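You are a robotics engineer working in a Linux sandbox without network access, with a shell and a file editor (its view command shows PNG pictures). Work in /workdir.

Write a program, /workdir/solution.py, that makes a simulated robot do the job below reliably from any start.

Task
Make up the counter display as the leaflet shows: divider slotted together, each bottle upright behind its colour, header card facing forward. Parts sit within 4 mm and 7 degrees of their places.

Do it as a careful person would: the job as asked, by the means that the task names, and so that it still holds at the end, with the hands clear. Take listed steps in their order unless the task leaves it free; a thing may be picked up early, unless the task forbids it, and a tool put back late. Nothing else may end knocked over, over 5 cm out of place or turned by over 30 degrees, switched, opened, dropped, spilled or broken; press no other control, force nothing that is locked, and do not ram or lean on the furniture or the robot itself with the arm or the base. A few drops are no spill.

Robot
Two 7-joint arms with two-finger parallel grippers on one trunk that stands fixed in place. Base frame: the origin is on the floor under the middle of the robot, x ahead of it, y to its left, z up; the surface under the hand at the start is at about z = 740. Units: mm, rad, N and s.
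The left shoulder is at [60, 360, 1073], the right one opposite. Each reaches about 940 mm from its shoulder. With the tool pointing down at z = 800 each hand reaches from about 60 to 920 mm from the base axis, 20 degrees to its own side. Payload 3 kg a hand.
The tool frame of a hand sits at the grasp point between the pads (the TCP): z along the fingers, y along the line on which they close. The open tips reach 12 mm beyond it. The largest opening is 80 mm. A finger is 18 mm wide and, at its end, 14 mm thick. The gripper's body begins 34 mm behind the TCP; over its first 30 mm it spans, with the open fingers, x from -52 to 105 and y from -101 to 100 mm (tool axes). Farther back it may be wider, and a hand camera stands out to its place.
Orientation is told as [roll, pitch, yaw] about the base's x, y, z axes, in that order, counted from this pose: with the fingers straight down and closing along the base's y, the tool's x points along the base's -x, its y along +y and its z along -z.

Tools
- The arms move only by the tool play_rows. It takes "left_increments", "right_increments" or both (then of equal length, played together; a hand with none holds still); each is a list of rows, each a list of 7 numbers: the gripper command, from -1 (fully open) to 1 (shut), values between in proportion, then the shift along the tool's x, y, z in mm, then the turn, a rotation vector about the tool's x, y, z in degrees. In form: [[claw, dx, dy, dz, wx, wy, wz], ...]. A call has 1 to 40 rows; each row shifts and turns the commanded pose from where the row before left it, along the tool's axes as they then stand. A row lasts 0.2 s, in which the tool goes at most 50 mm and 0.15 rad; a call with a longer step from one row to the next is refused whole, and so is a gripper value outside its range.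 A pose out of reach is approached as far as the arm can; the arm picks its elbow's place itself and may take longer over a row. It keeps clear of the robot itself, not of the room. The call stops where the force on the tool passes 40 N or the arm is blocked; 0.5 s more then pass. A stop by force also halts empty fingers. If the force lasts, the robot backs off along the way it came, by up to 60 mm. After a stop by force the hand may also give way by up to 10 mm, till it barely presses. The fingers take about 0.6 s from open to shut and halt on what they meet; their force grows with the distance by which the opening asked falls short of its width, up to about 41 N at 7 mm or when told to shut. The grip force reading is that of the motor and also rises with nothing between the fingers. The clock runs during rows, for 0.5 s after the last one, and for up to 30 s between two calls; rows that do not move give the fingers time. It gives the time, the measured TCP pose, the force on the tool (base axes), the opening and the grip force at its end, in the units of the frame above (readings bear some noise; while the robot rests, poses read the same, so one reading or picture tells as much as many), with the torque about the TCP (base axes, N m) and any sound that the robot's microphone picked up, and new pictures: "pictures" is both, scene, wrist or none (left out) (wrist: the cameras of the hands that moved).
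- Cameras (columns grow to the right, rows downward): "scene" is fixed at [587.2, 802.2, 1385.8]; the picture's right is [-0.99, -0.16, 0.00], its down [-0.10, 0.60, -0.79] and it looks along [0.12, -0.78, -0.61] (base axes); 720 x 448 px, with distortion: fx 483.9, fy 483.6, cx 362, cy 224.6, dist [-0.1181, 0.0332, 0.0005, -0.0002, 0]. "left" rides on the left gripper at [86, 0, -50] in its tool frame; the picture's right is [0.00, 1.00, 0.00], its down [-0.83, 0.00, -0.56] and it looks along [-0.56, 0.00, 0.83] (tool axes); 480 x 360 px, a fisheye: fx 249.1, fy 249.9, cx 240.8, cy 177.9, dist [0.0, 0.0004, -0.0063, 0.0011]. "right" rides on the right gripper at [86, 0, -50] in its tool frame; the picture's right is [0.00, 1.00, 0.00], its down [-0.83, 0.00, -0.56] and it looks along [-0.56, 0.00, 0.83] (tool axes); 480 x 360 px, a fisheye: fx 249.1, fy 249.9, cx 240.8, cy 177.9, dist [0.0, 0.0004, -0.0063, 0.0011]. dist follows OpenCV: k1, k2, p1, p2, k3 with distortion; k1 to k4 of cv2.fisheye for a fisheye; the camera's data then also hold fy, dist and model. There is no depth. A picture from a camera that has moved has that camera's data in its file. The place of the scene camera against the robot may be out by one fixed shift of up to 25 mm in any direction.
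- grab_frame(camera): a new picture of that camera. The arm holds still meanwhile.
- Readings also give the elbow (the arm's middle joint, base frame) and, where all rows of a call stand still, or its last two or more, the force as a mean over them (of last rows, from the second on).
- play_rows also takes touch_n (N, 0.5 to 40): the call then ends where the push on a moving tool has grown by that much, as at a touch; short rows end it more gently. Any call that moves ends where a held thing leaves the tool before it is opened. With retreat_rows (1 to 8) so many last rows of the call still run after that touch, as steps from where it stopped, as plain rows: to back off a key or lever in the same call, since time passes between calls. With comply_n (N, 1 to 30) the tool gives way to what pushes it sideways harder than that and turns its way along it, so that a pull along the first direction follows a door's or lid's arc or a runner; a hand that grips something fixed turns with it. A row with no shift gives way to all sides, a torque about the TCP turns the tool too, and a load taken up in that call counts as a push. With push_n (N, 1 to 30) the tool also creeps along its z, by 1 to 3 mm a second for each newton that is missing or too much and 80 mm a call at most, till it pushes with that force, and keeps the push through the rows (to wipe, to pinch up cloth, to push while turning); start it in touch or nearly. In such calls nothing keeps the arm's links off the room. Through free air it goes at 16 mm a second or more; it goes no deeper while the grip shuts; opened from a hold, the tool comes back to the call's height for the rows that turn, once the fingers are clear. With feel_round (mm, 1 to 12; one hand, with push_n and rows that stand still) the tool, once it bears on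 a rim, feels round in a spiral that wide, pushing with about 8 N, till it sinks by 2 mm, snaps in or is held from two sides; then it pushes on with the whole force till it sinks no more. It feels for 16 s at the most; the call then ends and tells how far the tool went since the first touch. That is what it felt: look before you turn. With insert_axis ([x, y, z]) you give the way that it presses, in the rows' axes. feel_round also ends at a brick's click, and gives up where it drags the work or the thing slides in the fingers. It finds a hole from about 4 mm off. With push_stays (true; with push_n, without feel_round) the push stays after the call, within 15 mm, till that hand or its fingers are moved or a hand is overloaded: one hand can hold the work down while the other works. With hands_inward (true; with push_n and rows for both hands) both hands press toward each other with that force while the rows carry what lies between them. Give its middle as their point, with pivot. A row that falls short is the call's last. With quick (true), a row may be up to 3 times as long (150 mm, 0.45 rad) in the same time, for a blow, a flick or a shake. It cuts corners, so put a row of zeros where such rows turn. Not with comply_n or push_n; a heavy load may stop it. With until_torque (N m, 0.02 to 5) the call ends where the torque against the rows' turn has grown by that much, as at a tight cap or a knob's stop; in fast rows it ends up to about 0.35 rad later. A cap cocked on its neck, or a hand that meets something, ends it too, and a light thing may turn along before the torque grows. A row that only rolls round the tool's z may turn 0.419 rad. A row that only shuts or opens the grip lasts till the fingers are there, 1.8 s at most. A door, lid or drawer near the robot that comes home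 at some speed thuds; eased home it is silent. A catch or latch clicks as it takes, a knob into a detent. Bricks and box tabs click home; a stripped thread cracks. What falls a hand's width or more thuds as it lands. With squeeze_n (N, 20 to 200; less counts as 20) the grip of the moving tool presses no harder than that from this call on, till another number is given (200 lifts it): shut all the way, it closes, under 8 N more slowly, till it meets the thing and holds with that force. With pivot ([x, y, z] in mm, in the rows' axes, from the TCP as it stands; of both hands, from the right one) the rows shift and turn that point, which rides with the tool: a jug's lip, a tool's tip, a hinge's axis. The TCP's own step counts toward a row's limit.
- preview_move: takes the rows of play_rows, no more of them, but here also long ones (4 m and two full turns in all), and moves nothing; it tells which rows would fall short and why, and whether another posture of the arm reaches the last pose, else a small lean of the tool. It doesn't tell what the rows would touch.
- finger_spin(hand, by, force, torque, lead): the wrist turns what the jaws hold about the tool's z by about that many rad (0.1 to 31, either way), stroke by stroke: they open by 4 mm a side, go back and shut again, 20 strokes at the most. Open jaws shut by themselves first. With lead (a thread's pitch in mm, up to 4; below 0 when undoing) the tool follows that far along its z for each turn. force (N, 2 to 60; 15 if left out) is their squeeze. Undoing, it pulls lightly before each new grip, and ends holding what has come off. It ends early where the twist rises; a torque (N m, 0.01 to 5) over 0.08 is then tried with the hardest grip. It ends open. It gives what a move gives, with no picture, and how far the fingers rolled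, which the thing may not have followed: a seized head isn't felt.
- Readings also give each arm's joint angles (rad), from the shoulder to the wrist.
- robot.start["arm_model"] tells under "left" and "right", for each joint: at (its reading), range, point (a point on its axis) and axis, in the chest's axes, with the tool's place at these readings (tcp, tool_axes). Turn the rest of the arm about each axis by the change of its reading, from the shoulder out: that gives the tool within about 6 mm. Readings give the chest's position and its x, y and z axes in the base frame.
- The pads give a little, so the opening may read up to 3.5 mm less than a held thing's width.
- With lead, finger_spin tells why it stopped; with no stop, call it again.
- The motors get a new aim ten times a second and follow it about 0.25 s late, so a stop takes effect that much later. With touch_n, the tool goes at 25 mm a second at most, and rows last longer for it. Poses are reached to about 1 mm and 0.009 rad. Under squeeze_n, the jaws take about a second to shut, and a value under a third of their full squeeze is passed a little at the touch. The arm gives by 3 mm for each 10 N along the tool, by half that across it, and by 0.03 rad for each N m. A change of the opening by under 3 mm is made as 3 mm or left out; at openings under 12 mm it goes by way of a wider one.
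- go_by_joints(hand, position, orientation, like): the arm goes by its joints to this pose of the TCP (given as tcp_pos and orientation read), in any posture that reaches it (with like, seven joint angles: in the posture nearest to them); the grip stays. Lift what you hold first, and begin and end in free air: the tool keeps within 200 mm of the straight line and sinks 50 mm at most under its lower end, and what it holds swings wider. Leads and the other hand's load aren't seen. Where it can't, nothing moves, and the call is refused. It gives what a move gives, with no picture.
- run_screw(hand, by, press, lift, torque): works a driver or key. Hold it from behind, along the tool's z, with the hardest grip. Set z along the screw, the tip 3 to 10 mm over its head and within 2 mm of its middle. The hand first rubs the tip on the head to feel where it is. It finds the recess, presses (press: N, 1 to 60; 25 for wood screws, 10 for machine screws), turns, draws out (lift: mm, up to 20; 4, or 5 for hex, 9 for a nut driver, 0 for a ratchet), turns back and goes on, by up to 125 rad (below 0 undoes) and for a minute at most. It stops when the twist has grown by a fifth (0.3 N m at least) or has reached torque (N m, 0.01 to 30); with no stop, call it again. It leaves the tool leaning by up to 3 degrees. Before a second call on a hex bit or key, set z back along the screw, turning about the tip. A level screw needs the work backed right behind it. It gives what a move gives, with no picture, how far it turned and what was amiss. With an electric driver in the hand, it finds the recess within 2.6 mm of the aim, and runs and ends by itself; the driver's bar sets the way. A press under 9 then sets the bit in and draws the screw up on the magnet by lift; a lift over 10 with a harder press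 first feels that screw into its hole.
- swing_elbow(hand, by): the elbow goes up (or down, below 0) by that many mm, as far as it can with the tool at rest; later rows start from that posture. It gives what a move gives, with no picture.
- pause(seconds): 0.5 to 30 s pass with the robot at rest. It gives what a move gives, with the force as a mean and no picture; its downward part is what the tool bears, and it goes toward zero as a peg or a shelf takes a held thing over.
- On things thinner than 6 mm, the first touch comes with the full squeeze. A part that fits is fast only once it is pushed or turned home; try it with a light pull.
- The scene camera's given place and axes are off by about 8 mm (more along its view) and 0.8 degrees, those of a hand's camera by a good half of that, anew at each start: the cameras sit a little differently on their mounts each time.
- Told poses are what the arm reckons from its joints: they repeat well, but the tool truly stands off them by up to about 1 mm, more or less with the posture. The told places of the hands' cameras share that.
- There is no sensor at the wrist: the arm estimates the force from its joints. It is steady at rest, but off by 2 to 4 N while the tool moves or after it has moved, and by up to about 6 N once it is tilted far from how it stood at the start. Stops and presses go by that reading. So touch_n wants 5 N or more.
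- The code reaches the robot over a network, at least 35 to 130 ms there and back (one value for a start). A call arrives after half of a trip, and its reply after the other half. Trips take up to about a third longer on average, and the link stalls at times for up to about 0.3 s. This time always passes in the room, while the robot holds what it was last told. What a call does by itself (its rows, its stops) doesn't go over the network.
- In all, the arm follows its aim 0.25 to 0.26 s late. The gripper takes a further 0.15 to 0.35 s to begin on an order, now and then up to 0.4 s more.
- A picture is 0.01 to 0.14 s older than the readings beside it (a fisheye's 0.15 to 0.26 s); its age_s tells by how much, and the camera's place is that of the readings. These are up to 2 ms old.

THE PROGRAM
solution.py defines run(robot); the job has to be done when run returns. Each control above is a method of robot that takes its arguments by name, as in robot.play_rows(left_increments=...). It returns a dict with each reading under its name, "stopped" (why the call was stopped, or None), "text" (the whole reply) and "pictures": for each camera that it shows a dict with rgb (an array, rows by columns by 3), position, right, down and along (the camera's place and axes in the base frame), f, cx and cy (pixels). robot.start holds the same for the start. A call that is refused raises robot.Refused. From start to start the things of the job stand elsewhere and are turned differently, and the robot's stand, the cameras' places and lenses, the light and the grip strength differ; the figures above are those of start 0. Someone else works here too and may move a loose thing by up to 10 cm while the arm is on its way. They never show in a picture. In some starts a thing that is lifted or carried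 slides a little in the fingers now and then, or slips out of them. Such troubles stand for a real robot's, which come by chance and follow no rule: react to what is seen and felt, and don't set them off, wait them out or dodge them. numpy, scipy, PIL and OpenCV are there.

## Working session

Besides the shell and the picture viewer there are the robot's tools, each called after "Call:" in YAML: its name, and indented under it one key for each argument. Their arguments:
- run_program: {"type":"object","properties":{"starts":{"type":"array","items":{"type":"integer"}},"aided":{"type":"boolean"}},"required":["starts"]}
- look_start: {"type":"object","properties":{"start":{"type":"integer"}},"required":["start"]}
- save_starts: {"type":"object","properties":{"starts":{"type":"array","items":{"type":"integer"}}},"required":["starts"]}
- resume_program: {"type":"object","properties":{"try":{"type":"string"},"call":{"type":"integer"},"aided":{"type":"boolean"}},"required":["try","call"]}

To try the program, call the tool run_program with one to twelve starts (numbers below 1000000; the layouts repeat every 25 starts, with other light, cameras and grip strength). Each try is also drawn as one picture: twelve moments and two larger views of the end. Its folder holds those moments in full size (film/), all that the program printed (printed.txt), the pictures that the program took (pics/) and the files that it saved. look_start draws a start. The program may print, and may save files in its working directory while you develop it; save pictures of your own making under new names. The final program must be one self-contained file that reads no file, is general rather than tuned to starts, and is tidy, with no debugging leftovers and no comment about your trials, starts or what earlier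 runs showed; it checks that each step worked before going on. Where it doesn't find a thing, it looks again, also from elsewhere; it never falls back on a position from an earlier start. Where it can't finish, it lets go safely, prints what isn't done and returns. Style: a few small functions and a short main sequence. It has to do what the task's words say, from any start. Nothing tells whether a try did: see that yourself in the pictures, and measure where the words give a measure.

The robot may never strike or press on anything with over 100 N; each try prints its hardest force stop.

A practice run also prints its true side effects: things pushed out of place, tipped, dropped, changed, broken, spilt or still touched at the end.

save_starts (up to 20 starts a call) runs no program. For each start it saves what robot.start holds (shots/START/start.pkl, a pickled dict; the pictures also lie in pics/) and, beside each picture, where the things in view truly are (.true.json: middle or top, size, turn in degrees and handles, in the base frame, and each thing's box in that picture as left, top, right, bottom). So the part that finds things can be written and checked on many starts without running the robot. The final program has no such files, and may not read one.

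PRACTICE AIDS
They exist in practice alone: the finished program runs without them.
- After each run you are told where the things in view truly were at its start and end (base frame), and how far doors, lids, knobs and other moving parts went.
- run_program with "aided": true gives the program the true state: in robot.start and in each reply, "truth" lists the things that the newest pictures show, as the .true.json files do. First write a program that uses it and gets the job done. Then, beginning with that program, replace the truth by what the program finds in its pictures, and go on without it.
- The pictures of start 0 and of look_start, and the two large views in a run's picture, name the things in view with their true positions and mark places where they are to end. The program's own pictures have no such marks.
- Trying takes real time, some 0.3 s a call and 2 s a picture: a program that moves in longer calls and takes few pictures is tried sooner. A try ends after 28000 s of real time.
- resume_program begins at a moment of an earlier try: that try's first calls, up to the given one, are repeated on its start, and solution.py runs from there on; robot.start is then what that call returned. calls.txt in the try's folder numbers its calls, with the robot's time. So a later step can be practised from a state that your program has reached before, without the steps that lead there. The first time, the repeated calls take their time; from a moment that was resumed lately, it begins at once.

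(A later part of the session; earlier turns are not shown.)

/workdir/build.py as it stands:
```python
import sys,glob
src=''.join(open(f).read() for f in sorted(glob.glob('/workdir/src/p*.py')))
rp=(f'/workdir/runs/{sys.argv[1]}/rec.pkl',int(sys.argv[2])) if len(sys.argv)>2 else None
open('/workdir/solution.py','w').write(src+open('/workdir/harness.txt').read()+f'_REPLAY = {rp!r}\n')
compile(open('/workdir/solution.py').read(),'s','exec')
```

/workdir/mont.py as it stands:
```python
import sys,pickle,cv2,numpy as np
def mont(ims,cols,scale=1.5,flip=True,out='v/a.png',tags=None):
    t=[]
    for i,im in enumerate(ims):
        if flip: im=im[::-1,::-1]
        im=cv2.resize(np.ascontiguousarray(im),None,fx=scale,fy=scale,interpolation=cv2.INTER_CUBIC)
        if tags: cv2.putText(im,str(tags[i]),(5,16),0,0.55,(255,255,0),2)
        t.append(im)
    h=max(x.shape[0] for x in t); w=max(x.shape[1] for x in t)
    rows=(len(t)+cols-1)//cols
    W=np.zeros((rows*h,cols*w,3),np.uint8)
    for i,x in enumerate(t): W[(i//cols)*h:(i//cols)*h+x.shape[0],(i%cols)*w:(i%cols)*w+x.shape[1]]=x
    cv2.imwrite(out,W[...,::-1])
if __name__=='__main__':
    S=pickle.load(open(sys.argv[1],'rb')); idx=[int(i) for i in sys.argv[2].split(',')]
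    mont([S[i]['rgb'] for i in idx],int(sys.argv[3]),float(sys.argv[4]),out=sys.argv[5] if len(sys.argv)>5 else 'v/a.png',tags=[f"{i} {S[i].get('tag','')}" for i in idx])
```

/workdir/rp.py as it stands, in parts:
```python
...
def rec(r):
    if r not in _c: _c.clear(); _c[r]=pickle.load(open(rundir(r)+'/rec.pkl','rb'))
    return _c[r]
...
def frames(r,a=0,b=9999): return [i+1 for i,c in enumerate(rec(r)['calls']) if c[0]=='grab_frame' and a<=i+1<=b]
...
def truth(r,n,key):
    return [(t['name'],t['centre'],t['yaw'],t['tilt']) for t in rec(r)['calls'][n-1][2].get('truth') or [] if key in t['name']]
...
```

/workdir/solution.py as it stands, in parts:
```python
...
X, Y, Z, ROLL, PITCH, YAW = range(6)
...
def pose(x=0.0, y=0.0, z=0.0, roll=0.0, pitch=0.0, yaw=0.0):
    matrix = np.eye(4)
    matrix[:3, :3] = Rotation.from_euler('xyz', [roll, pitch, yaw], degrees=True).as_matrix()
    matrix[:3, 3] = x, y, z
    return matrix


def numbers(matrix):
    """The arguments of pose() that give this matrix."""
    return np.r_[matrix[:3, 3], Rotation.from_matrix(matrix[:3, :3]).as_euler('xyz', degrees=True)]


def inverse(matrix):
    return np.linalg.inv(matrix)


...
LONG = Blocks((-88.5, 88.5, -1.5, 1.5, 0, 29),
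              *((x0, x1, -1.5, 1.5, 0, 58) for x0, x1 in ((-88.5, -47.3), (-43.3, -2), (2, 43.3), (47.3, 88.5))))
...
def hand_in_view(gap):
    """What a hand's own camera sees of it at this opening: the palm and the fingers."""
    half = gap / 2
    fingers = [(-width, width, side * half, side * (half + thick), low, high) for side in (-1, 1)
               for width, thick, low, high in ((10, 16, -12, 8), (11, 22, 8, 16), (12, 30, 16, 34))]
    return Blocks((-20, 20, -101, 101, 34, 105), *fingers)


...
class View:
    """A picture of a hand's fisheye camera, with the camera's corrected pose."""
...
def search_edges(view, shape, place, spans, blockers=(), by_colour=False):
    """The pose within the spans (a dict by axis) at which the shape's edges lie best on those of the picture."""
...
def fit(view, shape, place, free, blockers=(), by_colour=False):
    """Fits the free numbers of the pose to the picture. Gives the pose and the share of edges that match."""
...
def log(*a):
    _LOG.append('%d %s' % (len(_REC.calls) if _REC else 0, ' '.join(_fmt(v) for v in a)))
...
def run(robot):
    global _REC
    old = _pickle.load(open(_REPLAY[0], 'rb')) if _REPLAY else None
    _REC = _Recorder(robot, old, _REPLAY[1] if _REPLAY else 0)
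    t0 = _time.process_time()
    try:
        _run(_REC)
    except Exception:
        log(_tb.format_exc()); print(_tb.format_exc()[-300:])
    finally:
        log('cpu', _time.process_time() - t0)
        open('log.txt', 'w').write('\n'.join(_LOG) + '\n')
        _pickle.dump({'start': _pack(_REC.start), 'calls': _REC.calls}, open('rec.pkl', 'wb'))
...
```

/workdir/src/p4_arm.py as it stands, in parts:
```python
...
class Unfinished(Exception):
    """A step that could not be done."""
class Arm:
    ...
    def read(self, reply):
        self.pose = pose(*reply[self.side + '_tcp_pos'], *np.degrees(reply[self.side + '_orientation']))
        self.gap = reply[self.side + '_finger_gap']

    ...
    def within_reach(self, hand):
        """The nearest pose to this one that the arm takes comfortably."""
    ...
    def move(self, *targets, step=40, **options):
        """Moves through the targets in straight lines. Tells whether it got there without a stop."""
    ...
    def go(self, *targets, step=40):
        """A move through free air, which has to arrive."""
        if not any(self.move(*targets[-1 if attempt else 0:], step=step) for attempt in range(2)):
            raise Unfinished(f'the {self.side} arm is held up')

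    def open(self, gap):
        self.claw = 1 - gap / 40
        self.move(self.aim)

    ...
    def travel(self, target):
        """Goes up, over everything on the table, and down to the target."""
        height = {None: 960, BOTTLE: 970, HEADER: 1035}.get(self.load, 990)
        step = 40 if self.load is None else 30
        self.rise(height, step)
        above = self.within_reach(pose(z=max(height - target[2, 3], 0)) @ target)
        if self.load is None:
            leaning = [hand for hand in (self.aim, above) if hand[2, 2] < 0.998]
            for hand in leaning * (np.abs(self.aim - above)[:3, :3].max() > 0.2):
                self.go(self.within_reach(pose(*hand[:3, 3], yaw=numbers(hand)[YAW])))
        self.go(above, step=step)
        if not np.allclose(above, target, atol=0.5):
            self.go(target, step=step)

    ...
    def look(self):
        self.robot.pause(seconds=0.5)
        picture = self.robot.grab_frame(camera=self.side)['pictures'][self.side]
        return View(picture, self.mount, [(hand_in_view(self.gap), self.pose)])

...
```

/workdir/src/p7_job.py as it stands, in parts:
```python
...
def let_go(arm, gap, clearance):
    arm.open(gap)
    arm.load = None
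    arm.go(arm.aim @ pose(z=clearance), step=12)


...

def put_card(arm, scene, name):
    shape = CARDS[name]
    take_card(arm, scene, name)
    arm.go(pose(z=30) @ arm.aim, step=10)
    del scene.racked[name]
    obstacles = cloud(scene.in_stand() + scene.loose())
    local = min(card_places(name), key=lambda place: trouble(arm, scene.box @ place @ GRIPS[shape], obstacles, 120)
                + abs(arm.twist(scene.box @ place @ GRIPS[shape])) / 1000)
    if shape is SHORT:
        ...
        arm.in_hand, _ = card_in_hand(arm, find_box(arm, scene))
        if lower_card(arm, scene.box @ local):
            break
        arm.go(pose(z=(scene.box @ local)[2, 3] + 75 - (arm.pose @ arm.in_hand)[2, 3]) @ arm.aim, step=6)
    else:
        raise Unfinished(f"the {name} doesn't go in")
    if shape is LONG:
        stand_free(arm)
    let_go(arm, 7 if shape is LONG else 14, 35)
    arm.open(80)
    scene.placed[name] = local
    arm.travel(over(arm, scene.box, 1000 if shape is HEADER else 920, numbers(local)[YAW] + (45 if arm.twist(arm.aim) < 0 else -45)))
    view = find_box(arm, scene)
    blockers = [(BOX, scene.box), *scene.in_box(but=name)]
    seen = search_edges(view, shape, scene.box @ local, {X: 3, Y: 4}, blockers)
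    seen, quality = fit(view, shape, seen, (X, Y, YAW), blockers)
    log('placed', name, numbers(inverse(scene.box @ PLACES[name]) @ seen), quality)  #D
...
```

Call:
resume_program:
  try: "012_start0"
  call: 333
  aided: true

```text
start 0: the program ran to its end; ended at 478 s after 0 calls; force stops 0; side effects: none; picture: runs/013_start0/film.png
truly, at the start (base frame, mm): counter box middle [808.0, 113.0, 771.0], turned -12.0 degrees; long divider strip middle [765.0, 358.0, 777.0], turned -76.0 degrees; short divider strip middle [605.0, 318.0, 777.0], turned -76.0 degrees; short divider strip middle [659.0, 332.0, 777.0], turned -76.0 degrees; short divider strip middle [712.0, 345.0, 777.0], turned -76.0 degrees; header card middle [817.0, 371.0, 833.0], turned -76.0 degrees; blue display bottle middle [670.0, -41.0, 797.0], turned -144.0 degrees; white display bottle middle [588.0, -137.0, 797.0], turned -75.0 degrees; pink display bottle middle [623.0, -311.0, 797.0], turned -90.0 degrees; orange display bottle middle [734.0, -136.0, 797.0], turned -116.0 degrees; blue display bottle middle [740.0, -295.0, 797.0], turned -93.0 degrees; white display bottle middle [889.0, -102.0, 797.0], turned -61.0 degrees; orange display bottle middle [860.0, -213.0, 797.0], turned -103.0 degrees; pink display bottle middle [904.0, -302.0, 797.0], turned -80.0 degrees; purple display bottle middle [725.0, -232.0, 797.0], turned -67.0 degrees; strip stand middle [712.0, 345.0, 752.0], turned -76.0 degrees
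truly, at the end (base frame, mm): counter box middle [661.0, 84.0, 771.0], turned -42.0 degrees; long divider strip middle [668.0, 92.0, 745.0], turned 138.0 degrees; short divider strip middle [658.0, 81.0, 800.0], turned -132.0 degrees; short divider strip middle [660.0, 332.0, 777.0], turned -76.0 degrees; short divider strip middle [713.0, 346.0, 777.0], turned -76.0 degrees; header card middle [802.0, 455.0, 830.0], turned -76.0 degrees; blue display bottle middle [670.0, -41.0, 797.0], turned -144.0 degrees; white display bottle middle [659.0, 113.0, 804.0], turned -96.0 degrees; pink display bottle middle [625.0, 144.0, 804.0], turned -92.0 degrees; orange display bottle middle [693.0, 82.0, 804.0], turned -132.0 degrees; blue display bottle middle [725.0, 52.0, 804.0], turned -125.0 degrees; white display bottle middle [889.0, -102.0, 797.0], turned -61.0 degrees; orange display bottle middle [860.0, -213.0, 797.0], turned -103.0 degrees; pink display bottle middle [904.0, -302.0, 797.0], turned -80.0 degrees; purple display bottle middle [725.0, -232.0, 797.0], turned -67.0 degrees; sealed box carton middle [1120.0, -400.0, 805.0], turned -86.0 degrees
  self.travel(aside)
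    ~~~~~~~~~~~^^^^^^^
  File "solution.py", line 515, in travel
    for hand in leaning * (np.abs(self.aim - above)[:3, :3].max() > 0.2):
                ~~~~~~~~^~~~~~~~~~~~~~~~~~~~~~~~~~~~~~~~~~~~~~~~~~~~~~~~
TypeError: can't multiply sequence by non-int of type 'numpy.bool'
```

```bash
cd /workdir; ./lg 012 116 134 all; sed -n 116,134p runs/012_start0/calls.txt | tr '\n' ';'; echo; sed -n 116,134p runs/013_start0/calls.txt | tr '\n' ';'; ls runs/013_start0 runs/013_start0/pics | head -20; python -c "
from rp import *
for n in frames('012',116,160): print(n,truth('012',n,'long'))
for c in rec('012')['calls'][120:131]: print(c[0],np.round(list(c[1].values())[0],2).tolist() if c[0]=='play_rows' else '')"
```

```text
116 find_box [660.9 83.7 -42.4] moved [0.5 0.4 0.0] 0.94 0.96
116 card_in_hand [-55.7 -1.5 -47.4 -0.0 -0.2 0.2] 0.93 [-1.2 0.0 0.7 -0.0 0.7 -0.0] 0.93
117   l [615.7 118.4 857.4 -0.0 4.2 137.4] e [-1.1 0.2 -0.0 -0.1 0.2 0.1] g 3.00 F (1.70 1.30 0.00) 
119 snap
120   l [616.1 118.0 794.2 0.0 0.2 137.4] e [-0.4 0.1 0.1 -0.1 -0.1 0.1] g 3.00 F (1.00 -0.20 -1.70) 
121   l [616.1 118.0 787.2 0.0 0.2 137.4] e [-1.0 -0.2 4.0 -0.1 0.1 0.1] g 3.00 F (0.80 0.60 -0.30) TOUCH 5
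121 seated [-0.8 -0.3 0.1 -0.1 0.1 0.1]
123 snap
124   l [617.0 117.4 791.2 -0.1 0.3 137.5] e [-0.0 0.0 -0.0 0.0 -0.1 -0.0] g 8.10 F (0.90 0.40 -1.00) 
126 card_in_hand [-55.7 -0.9 -47.4 -0.0 -0.2 0.2] 0.64 [-3.1 -0.0 2.7 -0.0 0.8 -0.0] 0.92
127   l [617.0 117.4 791.2 -0.1 0.3 137.5] e [0.0 -0.0 -0.0 0.1 -0.1 -0.0] g 8.10 F (0.90 0.50 -1.00) 
128   l [616.9 117.5 826.2 -0.0 0.2 137.5] e [1.0 0.2 0.3 -0.0 -0.1 -0.0] g 8.10 F (-0.40 1.40 -1.50) 
129   l [616.7 117.6 826.3 -0.0 0.2 137.5] e [0.7 0.2 0.1 -0.0 -0.0 -0.0] g 79.90 F (-0.30 1.50 -1.50) 
130   l [616.5 117.7 960.0 -0.0 0.2 137.5] e [0.9 -0.1 -0.3 -0.0 0.1 -0.0] g 79.90 F (2.50 0.30 -1.00) 
131   l [660.9 83.7 960.0 0.0 0.0 -177.4] e [0.4 0.3 -0.8 -0.0 -0.1 0.0] g 79.90 F (0.20 2.30 -0.80) 
132   l [660.9 83.7 920.0 0.0 0.0 -177.4] e [0.1 0.4 0.0 0.0 0.0 -0.1] g 79.90 F (0.20 1.50 0.50) 
134 find_box [661.6 83.5 -42.3] moved [0.7 0.3 0.1] 0.84 0.74
134 placed long strip [0.8 -0.5 0.0 0.0 0.0 179.7] 0.80
116 184.1 s grab_frame;117 185.1 s play_rows;118 186.2 s pause;119 186.3 s grab_frame;120 191.1 s play_rows;121 192.8 s play_rows;122 193.9 s pause;123 194.0 s grab_frame;124 195.3 s play_rows;125 196.4 s pause;126 196.5 s grab_frame;127 197.4 s play_rows;128 198.6 s play_rows;129 200.2 s play_rows;130 201.7 s play_rows;131 203.5 s play_rows;132 204.4 s play_rows;133 205.5 s pause;134 205.6 s grab_frame;
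116 184.2 s grab_frame;117 185.2 s play_rows;118 186.2 s pause;119 186.4 s grab_frame;120 191.2 s play_rows;121 192.9 s play_rows;122 194.0 s pause;123 194.1 s grab_frame;124 195.4 s play_rows;125 196.5 s pause;126 196.6 s grab_frame;127 197.5 s play_rows;128 198.7 s play_rows;129 200.3 s play_rows;130 201.8 s play_rows;131 203.6 s play_rows;132 204.5 s play_rows;133 205.6 s pause;134 205.7 s grab_frame;runs/013_start0:
calls.txt
film
film.png
log.txt
pics
printed.txt
rec.pkl
solution.py

runs/013_start0/pics:
376_right.json
376_right.png
116 [('long divider strip', [657.0, 81.0, 848.0], 138.0, 0)]
119 [('long divider strip', [658.0, 80.0, 843.0], 138.0, 4)]
123 [('long divider strip', [658.0, 80.0, 773.0], 138.0, 0)]
126 [('long divider strip', [658.0, 80.0, 773.0], 138.0, 0)]
134 [('long divider strip', [658.0, 80.0, 773.0], 138.0, 0)]
139 [('long divider strip', [658.0, 80.0, 773.0], 138.0, 0)]
151 [('long divider strip', [658.0, 80.0, 773.0], 138.0, 0)]
154 [('long divider strip', [658.0, 80.0, 773.0], 138.0, 0)]
158 [('long divider strip', [659.0, 80.0, 773.0], 137.0, 0)]
play_rows [[1.0, -0.03, -0.0, 1.4, -0.01, 0.01, 0.0], [1.0, -0.03, -0.0, 1.4, -0.01, 0.01, 0.0], [1.0, -0.03, -0.0, 1.4, -0.01, 0.01, 0.0], [1.0, -0.03, -0.0, 1.4, -0.01, 0.01, 0.0], [1.0, -0.03, -0.0, 1.4, -0.01, 0.01, 0.0]]
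pause 
grab_frame 
play_rows [[0.82, -0.0, -0.0, -0.0, 0.0, -0.0, -0.0]]
pause 
grab_frame 
play_rows [[0.82, -0.0, -0.0, -0.0, 0.0, -0.0, -0.0]]
play_rows [[0.82, -0.0, 0.0, -11.67, 0.0, -0.0, -0.0], [0.82, -0.0, -0.0, -11.67, 0.0, -0.0, -0.0], [0.82, -0.0, -0.0, -11.67, 0.0, -0.0, -0.0]]
play_rows [[-1.0, -0.0, -0.0, -0.0, 0.0, -0.0, -0.0]]
play_rows [[-1.0, 0.12, -0.03, -33.42, 0.0, -0.0, -0.0], [-1.0, 0.12, -0.03, -33.42, 0.0, 0.0, 0.0], [-1.0, 0.12, -0.03, -33.42, 0.0, 0.0, 0.0], [-1.0, 0.12, -0.03, -33.42, 0.0, 0.0, 0.0]]
play_rows [[-1.0, 9.32, -0.82, 0.03, 0.02, -0.04, -7.52], [-1.0, 9.34, 0.41, 0.02, 0.01, -0.04, -7.52], [-1.0, 9.21, 1.63, 0.01, 0.01, -0.04, -7.52], [-1.0, 8.92, 2.82, 0.0, 0.0, -0.04, -7.52], [-1.0, 8.47, 3.96, -0.0, -0.0, -0.04, -7.52], [-1.0, 7.88, 5.04, -0.01, -0.01, -0.04, -7.52]]
```

```bash
cd /workdir; python - <<'E'
s=open('src/p4_arm.py').read()
s=s.replace('''        if self.load is None:
            leaning = [hand for hand in (self.aim, above) if hand[2, 2] < 0.998]
            for hand in leaning * (np.abs(self.aim - above)[:3, :3].max() > 0.2):
                self.go(self.within_reach(pose(*hand[:3, 3], yaw=numbers(hand)[YAW])))
''','''        if self.load is None and np.abs(self.aim - above)[:3, :3].max() > 0.2:
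            for leaning in [hand for hand in (self.aim, above) if hand[2, 2] < 0.998]:
                self.go(self.within_reach(pose(*leaning[:3, 3], yaw=numbers(leaning)[YAW])))
''')
open('src/p4_arm.py','w').write(s)
E
python build.py 012_start0 123; cat >> solution.py <<'E'
def stand_free(arm):
    def quick(tag):
        r=arm.robot.grab_frame(camera='left')
        v=View(r['pictures']['left'], arm.mount, [(hand_in_view(arm.gap), arm.pose)])
        top=arm.pose@arm.in_hand if tag[0]!='u' else home
        p=search_edges(v,LONG,top,{Y:3,YAW:1}); p,q=fit(v,LONG,p,(Y,YAW))
        t=[t for t in r['truth'] if 'long' in t['name']]
        log(tag, arm.gap, '%.2f'%numbers(inverse(top)@p)[1], q, t and t[0]['tilt'])
        return t and t[0]['tilt']
    for k in range(6):
        arm.robot.pause(seconds=0.5); quick('held')
        home=arm.pose@arm.in_hand; seat=arm.aim
        arm.open(7)
        for i in range(5): quick('open')
        arm.go(arm.aim@pose(z=35),step=12)
        for i in range(3): tilt=quick('up')
        arm.open(22)
        arm.robot.pause(seconds=1); tilt=quick('up')
        if tilt>10: break
        arm.go(seat,step=12); arm.open(0)
        arm.move(arm.aim @ pose(z=5))
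        arm.move(arm.aim @ pose(z=-9), step=1.5, touch_n=5)
    raise Unfinished('x')
E
```

```text
(no output)
```

Call:
resume_program:
  try: "012_start0"
  call: 123
  aided: true

```text
start 0: the program ran to its end; ended at 293 s after 114 calls; force stops 0; side effects: wj strip long is still touched; picture: runs/014_start0/film.png
truly, at the start (base frame, mm): counter box middle [808.0, 113.0, 771.0], turned -12.0 degrees; long divider strip middle [765.0, 358.0, 777.0], turned -76.0 degrees; short divider strip middle [605.0, 318.0, 777.0], turned -76.0 degrees; short divider strip middle [659.0, 332.0, 777.0], turned -76.0 degrees; short divider strip middle [712.0, 345.0, 777.0], turned -76.0 degrees; header card middle [817.0, 371.0, 833.0], turned -76.0 degrees; blue display bottle middle [670.0, -41.0, 797.0], turned -144.0 degrees; white display bottle middle [588.0, -137.0, 797.0], turned -75.0 degrees; pink display bottle middle [623.0, -311.0, 797.0], turned -90.0 degrees; orange display bottle middle [734.0, -136.0, 797.0], turned -116.0 degrees; blue display bottle middle [740.0, -295.0, 797.0], turned -93.0 degrees; white display bottle middle [889.0, -102.0, 797.0], turned -61.0 degrees; orange display bottle middle [860.0, -213.0, 797.0], turned -103.0 degrees; pink display bottle middle [904.0, -302.0, 797.0], turned -80.0 degrees; purple display bottle middle [725.0, -232.0, 797.0], turned -67.0 degrees; strip stand middle [712.0, 345.0, 752.0], turned -76.0 degrees
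truly, at the end (base frame, mm): counter box middle [661.0, 82.0, 771.0], turned -42.0 degrees; long divider strip middle [658.0, 79.0, 773.0], turned 137.0 degrees; short divider strip middle [607.0, 319.0, 777.0], turned -76.0 degrees; short divider strip middle [660.0, 332.0, 777.0], turned -76.0 degrees; short divider strip middle [713.0, 346.0, 777.0], turned -76.0 degrees; header card middle [802.0, 455.0, 830.0], turned -76.0 degrees; blue display bottle middle [670.0, -41.0, 797.0], turned -144.0 degrees; white display bottle middle [588.0, -137.0, 797.0], turned -75.0 degrees; pink display bottle middle [623.0, -311.0, 797.0], turned -90.0 degrees; orange display bottle middle [734.0, -136.0, 797.0], turned -116.0 degrees; blue display bottle middle [740.0, -295.0, 797.0], turned -93.0 degrees; white display bottle middle [889.0, -102.0, 797.0], turned -61.0 degrees; orange display bottle middle [860.0, -213.0, 797.0], turned -103.0 degrees; pink display bottle middle [904.0, -302.0, 797.0], turned -80.0 degrees; strip stand middle [713.0, 346.0, 752.0], turned -76.0 degrees; purple display bottle middle [725.0, -232.0, 797.0], turned -67.0 degrees
   ~~~~^^^^^^
  File "solution.py", line 1064, in run
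    put_card(left, scene, name)
    ~~~~~~~~^^^^^^^^^^^^^^^^^^^
  File "solution.py", line 961, in put_card
    stand_free(arm)
    ~~~~~~~~~~^^^^^
  File "solution.py", line 1154, in stand_free
    raise Unfinished('x')
<run_path>.Unfinished: x
```

```bash
cd /workdir; ./lg 014 123 999 all | cut -c1-110 | sed -e 's/^[0-9]* //' | awk '/^(open|up|held)/{printf "%s(%s %s %s) ",$1,$3,$4,$5; next}{print}' | head -70
```

```text
snap
held(0.77 0.67 0)   l [617.0 117.4 791.2 -0.1 0.3 137.5] e [0.2 0.3 0.0 -0.2 0.0 -0.2] g 8.10 F (1.60 0.10 -1.50) 
open(-2.58 0.63 3) open(-1.32 0.31 0) open(-0.01 0.66 1) open(0.08 0.64 3) open(-1.32 0.30 1)   l [616.7 117.4 826.2 -0.1 0.3 137.5] e [-0.0 -0.1 -0.2 -0.1 0.0 -0.1] g 8.10 F (0.00 2.10 -0.80) 
up(0.76 0.72 1) up(1.61 0.75 2) up(0.65 0.69 2)   l [616.7 117.5 826.1 -0.1 0.3 137.4] e [-0.1 0.2 -0.3 -0.1 0.0 -0.0] g 21.90 F (0.00 2.10 -0.70) 
up(-0.52 0.59 1)   l [617.0 117.4 791.2 -0.1 0.3 137.5] e [0.6 0.5 0.0 -0.2 0.0 -0.1] g 21.90 F (0.70 1.30 1.50) 
  l [616.8 117.4 791.2 -0.1 0.3 137.5] e [0.5 0.3 0.0 -0.1 0.0 -0.1] g 3.00 F (0.80 1.40 1.50) 
  l [616.6 117.4 796.2 -0.1 0.3 137.5] e [0.3 0.2 -0.1 -0.1 -0.1 -0.2] g 3.00 F (0.60 1.40 0.50) 
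  l [616.6 117.4 787.2 -0.2 0.3 137.4] e [-0.1 0.2 3.8 -0.1 0.0 -0.1] g 3.00 F (0.50 1.90 -0.30) TOUCH 7
held(0.24 0.67 0)   l [616.5 117.2 791.0 -0.2 0.3 137.3] e [-0.0 -0.1 -0.0 0.0 0.0 -0.0] g 8.10 F (0.60 2.10 -0.50) 
open(0.46 0.69 0) open(0.67 0.76 1) open(0.64 0.61 1) open(0.66 0.66 0) open(0.06 0.71 0)   l [616.3 117.2 826.0 -0.2 0.3 137.3] e [0.2 -0.7 -0.0 -0.0 -0.0 0.1] g 8.10 F (1.70 1.40 -0.90) 
up(-0.13 0.61 0) up(-0.17 0.67 0) up(-0.15 0.57 0)   l [616.4 117.4 826.0 -0.2 0.3 137.3] e [-0.0 -0.2 -0.1 0.0 0.0 -0.0] g 21.90 F (1.70 1.40 -0.80) 
up(-0.19 0.60 0)   l [616.5 117.2 791.0 -0.2 0.3 137.3] e [0.3 0.6 0.0 0.0 0.0 -0.0] g 21.90 F (1.90 0.00 -1.80) 
  l [616.4 117.1 791.0 -0.2 0.3 137.3] e [0.2 0.4 0.1 0.0 0.0 -0.0] g 3.00 F (2.60 -1.00 -1.70) 
  l [616.2 117.1 796.0 -0.2 0.3 137.3] e [0.4 -0.0 -0.2 0.0 0.0 -0.0] g 3.00 F (3.50 -0.60 -2.70) 
  l [616.2 117.2 787.0 -0.2 0.3 137.3] e [-0.1 0.0 4.1 0.0 0.0 -0.0] g 3.00 F (2.90 1.60 -0.80) TOUCH 6
held(0.53 0.67 0)   l [616.2 117.1 791.1 -0.2 0.3 137.3] e [0.0 0.0 0.0 -0.0 -0.0 0.1] g 8.10 F (3.00 1.70 -1.10) 
open(0.00 0.78 0) open(-0.01 0.78 0) open(-0.01 0.76 0) open(-0.01 0.78 0) open(-0.02 0.77 0)   l [616.0 117.1 826.1 -0.2 0.3 137.3] e [-0.2 -0.1 -0.3 -0.0 -0.0 0.1] g 8.10 F (1.10 0.80 -0.30) 
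up(0.03 0.61 0) up(-0.14 0.66 0) up(-0.07 0.56 0)   l [616.0 117.1 826.0 -0.2 0.3 137.3] e [-0.1 -0.2 -0.1 -0.0 -0.1 0.1] g 21.90 F (1.00 0.70 -0.10) 
up(-0.03 0.52 0)   l [616.2 117.1 791.1 -0.2 0.3 137.3] e [0.0 0.6 -0.2 0.0 -0.1 -0.0] g 21.90 F (0.10 0.90 -1.00) 
  l [616.1 117.0 791.1 -0.2 0.3 137.3] e [-0.5 -0.3 0.1 0.0 -0.1 -0.0] g 3.00 F (-0.50 0.00 -1.30) 
  l [616.2 117.0 796.1 -0.2 0.2 137.3] e [-0.0 -0.2 0.4 0.0 -0.1 -0.0] g 3.00 F (-0.20 0.20 -0.80) 
  l [616.3 117.0 787.2 -0.2 0.2 137.3] e [-0.5 -0.2 4.0 0.0 0.1 -0.0] g 3.00 F (0.20 0.80 0.70) TOUCH 6
held(0.17 0.75 0)   l [616.8 116.8 791.2 -0.2 0.3 137.3] e [0.7 0.8 -0.1 0.3 0.3 0.0] g 8.10 F (0.60 1.20 0.20) 
open(1.08 0.77 3) open(-1.43 0.36 2) open(-2.05 0.53 2) open(-1.43 0.33 1) open(-0.72 0.79 0)   l [616.3 116.9 826.2 -0.1 0.4 137.3] e [0.7 -1.0 -0.3 0.3 0.2 0.1] g 8.10 F (1.90 0.40 0.40) 
up(2.46 0.61 2) up(-1.64 0.70 2) up(-1.28 0.88 1)   l [616.4 117.2 826.1 -0.1 0.4 137.3] e [0.4 -0.3 -0.2 0.2 0.2 -0.0] g 21.90 F (1.70 0.40 0.50) 
up(0.75 0.76 2)   l [616.8 116.8 791.2 -0.2 0.3 137.3] e [0.5 0.2 0.1 0.0 -0.1 -0.0] g 21.90 F (0.80 1.90 1.00) 
  l [616.7 116.8 791.2 -0.2 0.3 137.3] e [0.6 -0.1 0.3 0.0 0.0 -0.0] g 3.00 F (1.10 1.80 1.10) 
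  l [616.6 117.0 796.3 -0.2 0.3 137.3] e [0.6 0.2 -0.2 0.0 -0.1 -0.0] g 3.00 F (1.30 2.00 1.40) 
  l [616.5 117.0 787.2 -0.2 0.2 137.3] e [-0.3 0.1 4.2 0.0 0.0 -0.0] g 3.00 F (1.10 2.20 0.10) TOUCH 7
held(0.35 0.85 0)   l [616.6 116.8 791.4 -0.2 0.3 137.3] e [0.0 -0.0 0.0 0.0 0.0 -0.0] g 8.10 F (1.10 2.20 0.10) 
open(0.05 0.50 1) open(2.80 0.23 1) open(-0.52 0.75 0) open(0.06 0.53 1) open(1.33 0.80 1)   l [616.4 116.8 826.4 -0.2 0.3 137.3] e [0.3 -0.2 -0.6 0.0 0.0 -0.0] g 8.10 F (0.00 0.80 -1.20) 
up(0.84 0.82 1) up(0.83 0.77 1) up(0.72 0.83 1)   l [616.4 116.9 826.2 -0.2 0.3 137.3] e [0.1 -0.0 0.1 0.0 0.0 -0.0] g 21.90 F (-0.20 0.50 -0.70) 
up(0.81 0.74 1)   l [616.6 116.8 791.4 -0.2 0.3 137.3] e [-0.1 0.0 0.2 0.0 0.0 -0.0] g 21.90 F (-1.40 1.40 -0.30) 
  l [616.6 116.8 791.4 -0.2 0.3 137.3] e [0.0 -0.1 -0.1 0.0 0.0 -0.0] g 3.00 F (-1.70 1.60 -0.40) 
  l [616.6 116.8 796.4 -0.2 0.3 137.3] e [0.1 -0.1 -0.0 0.0 -0.1 -0.0] g 3.00 F (-0.60 1.90 -1.50) 
  l [616.7 116.8 787.4 -0.2 0.3 137.3] e [-0.6 -0.1 4.3 0.0 0.0 -0.0] g 3.00 F (-0.10 2.90 -1.20) TOUCH 7
held(0.32 0.90 0)   l [617.2 116.5 791.7 -0.2 0.3 137.3] e [0.0 -0.0 0.0 0.0 0.0 -0.0] g 8.10 F (0.00 2.90 -1.20) 
open(2.03 0.11 0) open(0.10 0.70 0) open(-0.25 0.79 0) open(0.59 0.77 0) open(-0.07 0.77 0)   l [617.0 116.5 826.7 -0.2 0.3 137.3] e [1.0 0.2 -0.3 0.0 0.0 -0.0] g 8.10 F (0.90 0.30 -0.70) 
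up(0.99 0.59 0) up(0.78 0.74 0) up(0.77 0.71 0)   l [616.8 116.7 826.6 -0.2 0.3 137.3] e [0.6 0.3 -0.3 0.0 0.0 -0.0] g 21.90 F (0.90 0.30 -0.50) 
up(0.76 0.71 0)   l [617.2 116.5 791.7 -0.2 0.3 137.3] e [1.0 0.7 -0.7 0.0 0.0 -0.0] g 21.90 F (-0.40 -0.20 -0.10) 
  l [616.9 116.6 791.5 -0.2 0.3 137.3] e [0.8 0.4 -0.4 0.0 0.0 -0.0] g 3.00 F (-0.10 0.00 -0.10) 
  l [616.7 116.6 796.4 -0.2 0.3 137.3] e [-0.3 -0.4 -0.0 0.0 0.0 -0.0] g 3.00 F (0.30 0.60 0.60) 
  l [616.8 116.6 787.4 -0.2 0.3 137.3] e [0.1 0.5 3.6 0.0 0.0 -0.0] g 3.00 F (1.20 1.00 1.30) TOUCH 7
Traceback (most recent call last):
cpu 23.21
```

```bash
cd /workdir; python build.py 012_start0 123; cat >> solution.py <<'E'
def stand_free(arm):
    def quick(tag):
        r=arm.robot.grab_frame(camera='left')
        v=View(r['pictures']['left'], arm.mount, [(hand_in_view(arm.gap), arm.pose)])
        top=arm.pose@arm.in_hand
        p=search_edges(v,LONG,top,{ROLL:4}); p,q=fit(v,LONG,p,(ROLL,YAW))
        t=[t for t in r['truth'] if 'long' in t['name']]
        log(tag, arm.gap, '%.2f'%numbers(inverse(top)@p)[3], q, t and t[0]['tilt'])
        return t and t[0]['tilt']
    for k in range(4):
        quick('held')
        for gap in (7,7,5):
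            arm.open(gap)
            for i in range(4): tilt=quick('open')
            if tilt>10: raise Unfinished('x')
            arm.open(0)
        arm.move(arm.aim @ pose(z=5))
        arm.move(arm.aim @ pose(z=-9), step=1.5, touch_n=5)
    raise Unfinished('x')
E
sed -i 's/print(_tb.format_exc()\[-300:\])/print(_tb.format_exc()[-60:])/' solution.py harness.txt
```

```text
(no output)
```

Call:
resume_program:
  try: "012_start0"
  call: 123
  aided: true

```text
start 0: the program ran to its end; ended at 263 s after 84 calls; force stops 0; side effects: wj strip long is still touched; picture: runs/015_start0/film.png
truly, at the start (base frame, mm): counter box middle [808.0, 113.0, 771.0], turned -12.0 degrees; long divider strip middle [765.0, 358.0, 777.0], turned -76.0 degrees; short divider strip middle [605.0, 318.0, 777.0], turned -76.0 degrees; short divider strip middle [659.0, 332.0, 777.0], turned -76.0 degrees; short divider strip middle [712.0, 345.0, 777.0], turned -76.0 degrees; header card middle [817.0, 371.0, 833.0], turned -76.0 degrees; blue display bottle middle [670.0, -41.0, 797.0], turned -144.0 degrees; white display bottle middle [588.0, -137.0, 797.0], turned -75.0 degrees; pink display bottle middle [623.0, -311.0, 797.0], turned -90.0 degrees; orange display bottle middle [734.0, -136.0, 797.0], turned -116.0 degrees; blue display bottle middle [740.0, -295.0, 797.0], turned -93.0 degrees; white display bottle middle [889.0, -102.0, 797.0], turned -61.0 degrees; orange display bottle middle [860.0, -213.0, 797.0], turned -103.0 degrees; pink display bottle middle [904.0, -302.0, 797.0], turned -80.0 degrees; purple display bottle middle [725.0, -232.0, 797.0], turned -67.0 degrees; strip stand middle [712.0, 345.0, 752.0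], turned -76.0 degrees
truly, at the end (base frame, mm): counter box middle [660.0, 83.0, 771.0], turned -42.0 degrees; long divider strip middle [658.0, 80.0, 773.0], turned 137.0 degrees; short divider strip middle [607.0, 319.0, 777.0], turned -76.0 degrees; short divider strip middle [660.0, 332.0, 777.0], turned -76.0 degrees; short divider strip middle [713.0, 346.0, 777.0], turned -76.0 degrees; header card middle [802.0, 455.0, 830.0], turned -76.0 degrees; blue display bottle middle [670.0, -41.0, 797.0], turned -144.0 degrees; white display bottle middle [588.0, -137.0, 797.0], turned -75.0 degrees; pink display bottle middle [623.0, -311.0, 797.0], turned -90.0 degrees; orange display bottle middle [734.0, -136.0, 797.0], turned -116.0 degrees; blue display bottle middle [740.0, -295.0, 797.0], turned -93.0 degrees; white display bottle middle [889.0, -102.0, 797.0], turned -61.0 degrees; orange display bottle middle [860.0, -213.0, 797.0], turned -103.0 degrees; pink display bottle middle [904.0, -302.0, 797.0], turned -80.0 degrees; strip stand middle [713.0, 346.0, 752.0], turned -76.0 degrees; purple display bottle middle [725.0, -232.0, 797.0], turned -67.0 degrees
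and_free
    raise Unfinished('x')
<run_path>.Unfinished: x
```

```bash
cd /workdir; ./lg 015 123 999 all | cut -c1-110 | sed -e 's/^[0-9]* //' -e 's/l \[[^]]*\] //' -e 's/ F (.*)//' | awk '/^(open|up|held)/{printf "%s(%s %s %s) ",$1,$3,$4,$5; next}{print}' | head -70
```

```text
snap
held(-0.56 0.71 0)   e [0.2 0.2 -0.1 -0.2 0.0 -0.2] g 8.10 
open(-0.63 0.68 1) open(1.06 0.68 1) open(-1.40 0.66 1) open(1.16 0.69 1)   e [0.2 0.2 -0.1 -0.1 0.0 -0.2] g 3.00 
  e [0.1 0.1 -0.1 -0.1 0.0 -0.1] g 8.10 
open(-0.93 0.75 1) open(1.21 0.66 1) open(-0.12 0.69 0) open(0.01 0.64 1)   e [0.1 0.1 -0.0 -0.1 0.0 -0.1] g 3.00 
  e [0.1 0.1 -0.0 -0.1 0.0 -0.1] g 4.10 
open(-0.32 0.66 0) open(-0.32 0.71 0) open(0.11 0.67 0) open(-0.35 0.71 0)   e [0.1 -0.0 -0.0 -0.0 0.0 -0.1] g 3.00 
  e [0.1 -0.1 -0.6 -0.0 0.0 -0.0] g 3.00 
  e [-0.2 -0.2 3.9 -0.0 0.0 -0.0] g 3.00 TOUCH 6
held(-0.37 0.65 0)   e [0.0 0.0 0.0 0.0 0.0 -0.0] g 8.10 
open(0.84 0.55 2) open(2.25 0.69 2) open(1.22 0.26 2) open(2.00 0.66 2)   e [0.1 0.1 0.1 0.0 0.0 -0.0] g 3.00 
  e [0.1 0.1 -0.0 0.0 0.0 -0.0] g 8.10 
open(-1.19 0.66 1) open(0.11 0.70 1) open(1.13 0.56 1) open(-0.58 0.62 0)   e [0.0 0.0 -0.0 0.0 -0.1 -0.0] g 3.00 
  e [0.0 0.0 0.1 0.0 0.0 -0.0] g 4.10 
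open(-0.52 0.62 0) open(-0.08 0.65 0) open(-0.32 0.69 0) open(-0.44 0.62 0)   e [0.0 0.0 0.1 0.0 0.0 -0.0] g 3.00 
  e [0.2 0.2 -0.4 0.0 -0.1 -0.0] g 3.00 
  e [-0.2 -0.0 4.3 0.0 0.0 -0.0] g 3.00 TOUCH 7
held(-0.25 0.64 0)   e [0.0 0.0 -0.1 -0.0 -0.0 0.1] g 8.10 
open(1.19 0.41 2) open(2.07 0.65 2) open(0.44 0.63 2) open(-1.89 0.89 2)   e [-0.0 -0.0 0.0 -0.0 -0.1 0.1] g 3.00 
  e [-0.0 -0.0 0.0 -0.0 0.0 0.1] g 8.10 
open(-1.60 0.58 2) open(1.44 0.64 1) open(-1.16 0.67 1) open(-0.08 0.67 0)   e [0.0 0.0 -0.1 0.0 0.0 -0.1] g 3.00 
  e [0.0 0.0 -0.1 -0.0 0.0 0.1] g 4.10 
open(-0.10 0.65 0) open(-0.11 0.58 0) open(-0.11 0.58 0) open(-0.10 0.64 0)   e [-0.0 -0.0 0.1 -0.0 -0.1 0.0] g 3.00 
  e [0.1 0.0 -0.5 0.0 -0.1 -0.1] g 3.00 
  e [-0.0 0.1 4.3 -0.0 0.1 0.1] g 3.00 TOUCH 7
held(-0.23 0.64 0)   e [0.0 0.0 -0.1 0.0 -0.1 -0.0] g 8.10 
open(-0.22 0.65 1) open(0.19 0.81 0) open(-0.17 0.60 0) open(0.44 0.69 0)   e [0.0 0.0 -0.1 0.0 -0.1 -0.0] g 3.00 
  e [0.0 0.0 -0.1 0.0 -0.1 -0.0] g 8.10 
open(-0.33 0.70 0) open(-0.54 0.67 1) open(-0.56 0.62 1) open(-0.54 0.67 1)   e [0.0 0.0 -0.0 0.0 -0.0 -0.0] g 3.00 
  e [0.0 0.0 -0.0 0.0 -0.0 -0.0] g 4.10 
open(-0.57 0.65 0) open(-0.05 0.66 0) open(0.20 0.87 1) open(0.20 0.88 0)   e [0.0 0.0 -0.0 0.0 -0.0 -0.0] g 3.00 
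  e [0.1 0.0 -0.2 0.0 -0.0 -0.1] g 3.00 
  e [-0.1 0.3 3.9 -0.0 -0.0 0.0] g 3.00 TOUCH 6
Traceback (most recent call last):
cpu 22.90
```

```bash
cd /workdir; python - <<'E'
s=open('src/p7_job.py').read()
a=s.index('def stand_free'); b=s.index('def put_card')
s=s[:a]+'''def tilt_between_fingers(arm):
    view, upright = arm.look(), arm.pose @ arm.in_hand
    place, quality = fit(view, LONG, search_edges(view, LONG, upright, {ROLL: 4}), (ROLL, YAW))
    log('tilt', numbers(inverse(upright) @ place)[ROLL], quality)  #D
    return numbers(inverse(upright) @ place)[ROLL]


def stand_free(arm):
    """Lets the long strip come to rest between barely open fingers, until it is seen to stand still."""
    for _ in range(4):
        arm.open(4)
        arm.robot.pause(seconds=2)
        arm.open(8)
        if all(abs(tilt_between_fingers(arm)) < 1 for _ in range(3)):
            return
        arm.open(0)


'''+s[b:]
s=s.replace("let_go(arm, 7 if shape is LONG else 14, 35)","let_go(arm, 16, 35)")
open('src/p7_job.py','w').write(s)
E
python build.py
```

```text
(no output)
```

Call:
run_program:
  starts: [0,1]
  aided: true

```text
start 0: the program ran to its end; ended at 263 s after 191 calls; force stops 0; side effects: wj strip is still touched; picture: runs/016_start0/film.png
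truly, at the start (base frame, mm): counter box middle [808.0, 113.0, 771.0], turned -12.0 degrees; long divider strip middle [765.0, 358.0, 777.0], turned -76.0 degrees; short divider strip middle [605.0, 318.0, 777.0], turned -76.0 degrees; short divider strip middle [659.0, 332.0, 777.0], turned -76.0 degrees; short divider strip middle [712.0, 345.0, 777.0], turned -76.0 degrees; header card middle [817.0, 371.0, 833.0], turned -76.0 degrees; blue display bottle middle [670.0, -41.0, 797.0], turned -144.0 degrees; white display bottle middle [588.0, -137.0, 797.0], turned -75.0 degrees; pink display bottle middle [623.0, -311.0, 797.0], turned -90.0 degrees; orange display bottle middle [734.0, -136.0, 797.0], turned -116.0 degrees; blue display bottle middle [740.0, -295.0, 797.0], turned -93.0 degrees; white display bottle middle [889.0, -102.0, 797.0], turned -61.0 degrees; orange display bottle middle [860.0, -213.0, 797.0], turned -103.0 degrees; pink display bottle middle [904.0, -302.0, 797.0], turned -80.0 degrees; purple display bottle middle [725.0, -232.0, 797.0], turned -67.0 degrees; strip stand middle [712.0, 345.0, 752.0], turned -76.0 degrees
truly, at the end (base frame, mm): counter box middle [660.0, 85.0, 771.0], turned -42.0 degrees; long divider strip middle [667.0, 92.0, 745.0], turned 138.0 degrees; short divider strip middle [658.0, 81.0, 848.0], turned -132.0 degrees; short divider strip middle [661.0, 332.0, 777.0], turned -75.0 degrees; short divider strip middle [715.0, 346.0, 777.0], turned -75.0 degrees; header card middle [802.0, 456.0, 830.0], turned -75.0 degrees; blue display bottle middle [670.0, -41.0, 797.0], turned -144.0 degrees; white display bottle middle [588.0, -137.0, 797.0], turned -75.0 degrees; pink display bottle middle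 [623.0, -311.0, 797.0], turned -90.0 degrees; orange display bottle middle [734.0, -136.0, 797.0], turned -116.0 degrees; blue display bottle middle [740.0, -295.0, 797.0], turned -93.0 degrees; white display bottle middle [889.0, -102.0, 797.0], turned -61.0 degrees; orange display bottle middle [860.0, -213.0, 797.0], turned -103.0 degrees; pink display bottle middle [904.0, -302.0, 797.0], turned -80.0 degrees; strip stand middle [715.0, 346.0, 752.0], turned -75.0 degrees; purple display bottle middle [725.0, -232.0, 797.0], turned -67.0 degrees
in")
<run_path>.Unfinished: the short strip 1 doesn't go in

start 1: the program ran to its end; ended at 197 s after 149 calls; force stops 0; side effects: wj strip long is still touched; picture: runs/016_start1/film.png
truly, at the start (base frame, mm): counter box middle [808.0, 72.0, 771.0], turned -19.0 degrees; long divider strip middle [784.0, 254.0, 777.0], turned -75.0 degrees; short divider strip middle [624.0, 211.0, 777.0], turned -75.0 degrees; short divider strip middle [677.0, 225.0, 777.0], turned -75.0 degrees; short divider strip middle [731.0, 240.0, 777.0], turned -75.0 degrees; header card middle [835.0, 268.0, 833.0], turned -75.0 degrees; blue display bottle middle [764.0, -75.0, 797.0], turned 147.0 degrees; white display bottle middle [656.0, -202.0, 797.0], turned -86.0 degrees; pink display bottle middle [565.0, -374.0, 797.0], turned -99.0 degrees; orange display bottle middle [670.0, -98.0, 797.0], turned -97.0 degrees; blue display bottle middle [693.0, -419.0, 797.0], turned -62.0 degrees; white display bottle middle [846.0, -209.0, 797.0], turned -87.0 degrees; orange display bottle middle [733.0, -186.0, 797.0], turned -128.0 degrees; pink display bottle middle [887.0, -395.0, 797.0],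 turned -47.0 degrees; purple display bottle middle [725.0, -282.0, 797.0], turned -67.0 degrees; strip stand middle [731.0, 240.0, 752.0], turned -75.0 degrees
truly, at the end (base frame, mm): counter box middle [763.0, 34.0, 771.0], turned -18.0 degrees; long divider strip middle [723.0, 43.0, 848.0], turned 162.0 degrees; short divider strip middle [626.0, 212.0, 777.0], turned -75.0 degrees; short divider strip middle [679.0, 226.0, 777.0], turned -75.0 degrees; short divider strip middle [733.0, 241.0, 777.0], turned -75.0 degrees; header card middle [818.0, 352.0, 830.0], turned -75.0 degrees; blue display bottle middle [764.0, -75.0, 797.0], turned 147.0 degrees; white display bottle middle [656.0, -202.0, 797.0], turned -86.0 degrees; pink display bottle middle [565.0, -374.0, 797.0], turned -99.0 degrees; orange display bottle middle [670.0, -98.0, 797.0], turned -97.0 degrees; blue display bottle middle [693.0, -419.0, 797.0], turned -62.0 degrees; orange display bottle middle [733.0, -186.0, 797.0], turned -128.0 degrees; pink display bottle middle [887.0, -395.0, 797.0], turned -47.0 degrees; strip stand middle [733.0, 241.0, 752.0], turned -75.0 degrees; purple display bottle middle [725.0, -282.0, 797.0], turned -67.0 degrees; leaflet middle [1055.0, -14.0, 873.0], turned -86.0 degrees
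go in")
<run_path>.Unfinished: the long strip doesn't go in
```

```bash
cd /workdir; ls runs | tail -3; ./lg 016_start0 120 | grep -v -e find_box -e find_stand -e ' in_hand' -e find_bottle| cut -c1-130 | tail -70
```

```text
015_start0
016_start0
016_start1
121 seated [-0.1 -0.7 0.1 0.0 0.2 0.1]
128 tilt -0.77 0.81
130 tilt -0.78 0.83
132 tilt -0.84 0.79
140 placed long strip [0.6 -0.1 0.0 0.0 0.0 179.9] 0.82
145 find_card short strip 1 [0.9 -109.6 8.0 0.3 0.0 -0.0] 0.93
157 card_in_hand [-20.5 0.5 -46.8 -0.0 -0.1 0.2] 0.76 [-2.2 0.1 1.5 -0.0 0.7 0.1] 0.77
161 seated [0.6 0.4 44.1 0.1 2.2 0.4]
166 card_in_hand [-20.5 0.5 -46.8 -0.0 -0.1 0.3] 0.71 [-3.8 0.1 2.7 0.0 1.3 0.0] 0.94
170 seated [1.2 0.1 3.1 0.2 -0.1 -0.2]
175 card_in_hand [-20.5 0.7 -46.8 -0.0 -0.1 0.2] 0.78 [-3.3 0.1 2.3 0.0 1.1 0.2] 0.95
179 seated [-0.0 -0.0 45.1 0.0 0.2 0.0]
184 card_in_hand [-20.5 0.3 -46.8 -0.0 -0.1 0.5] 0.67 [-3.9 -0.0 2.8 -0.0 1.4 -0.1] 0.94
188 seated [1.6 0.0 44.2 0.0 0.3 0.1]
191 Traceback (most recent call last):
191 cpu 22.24
```

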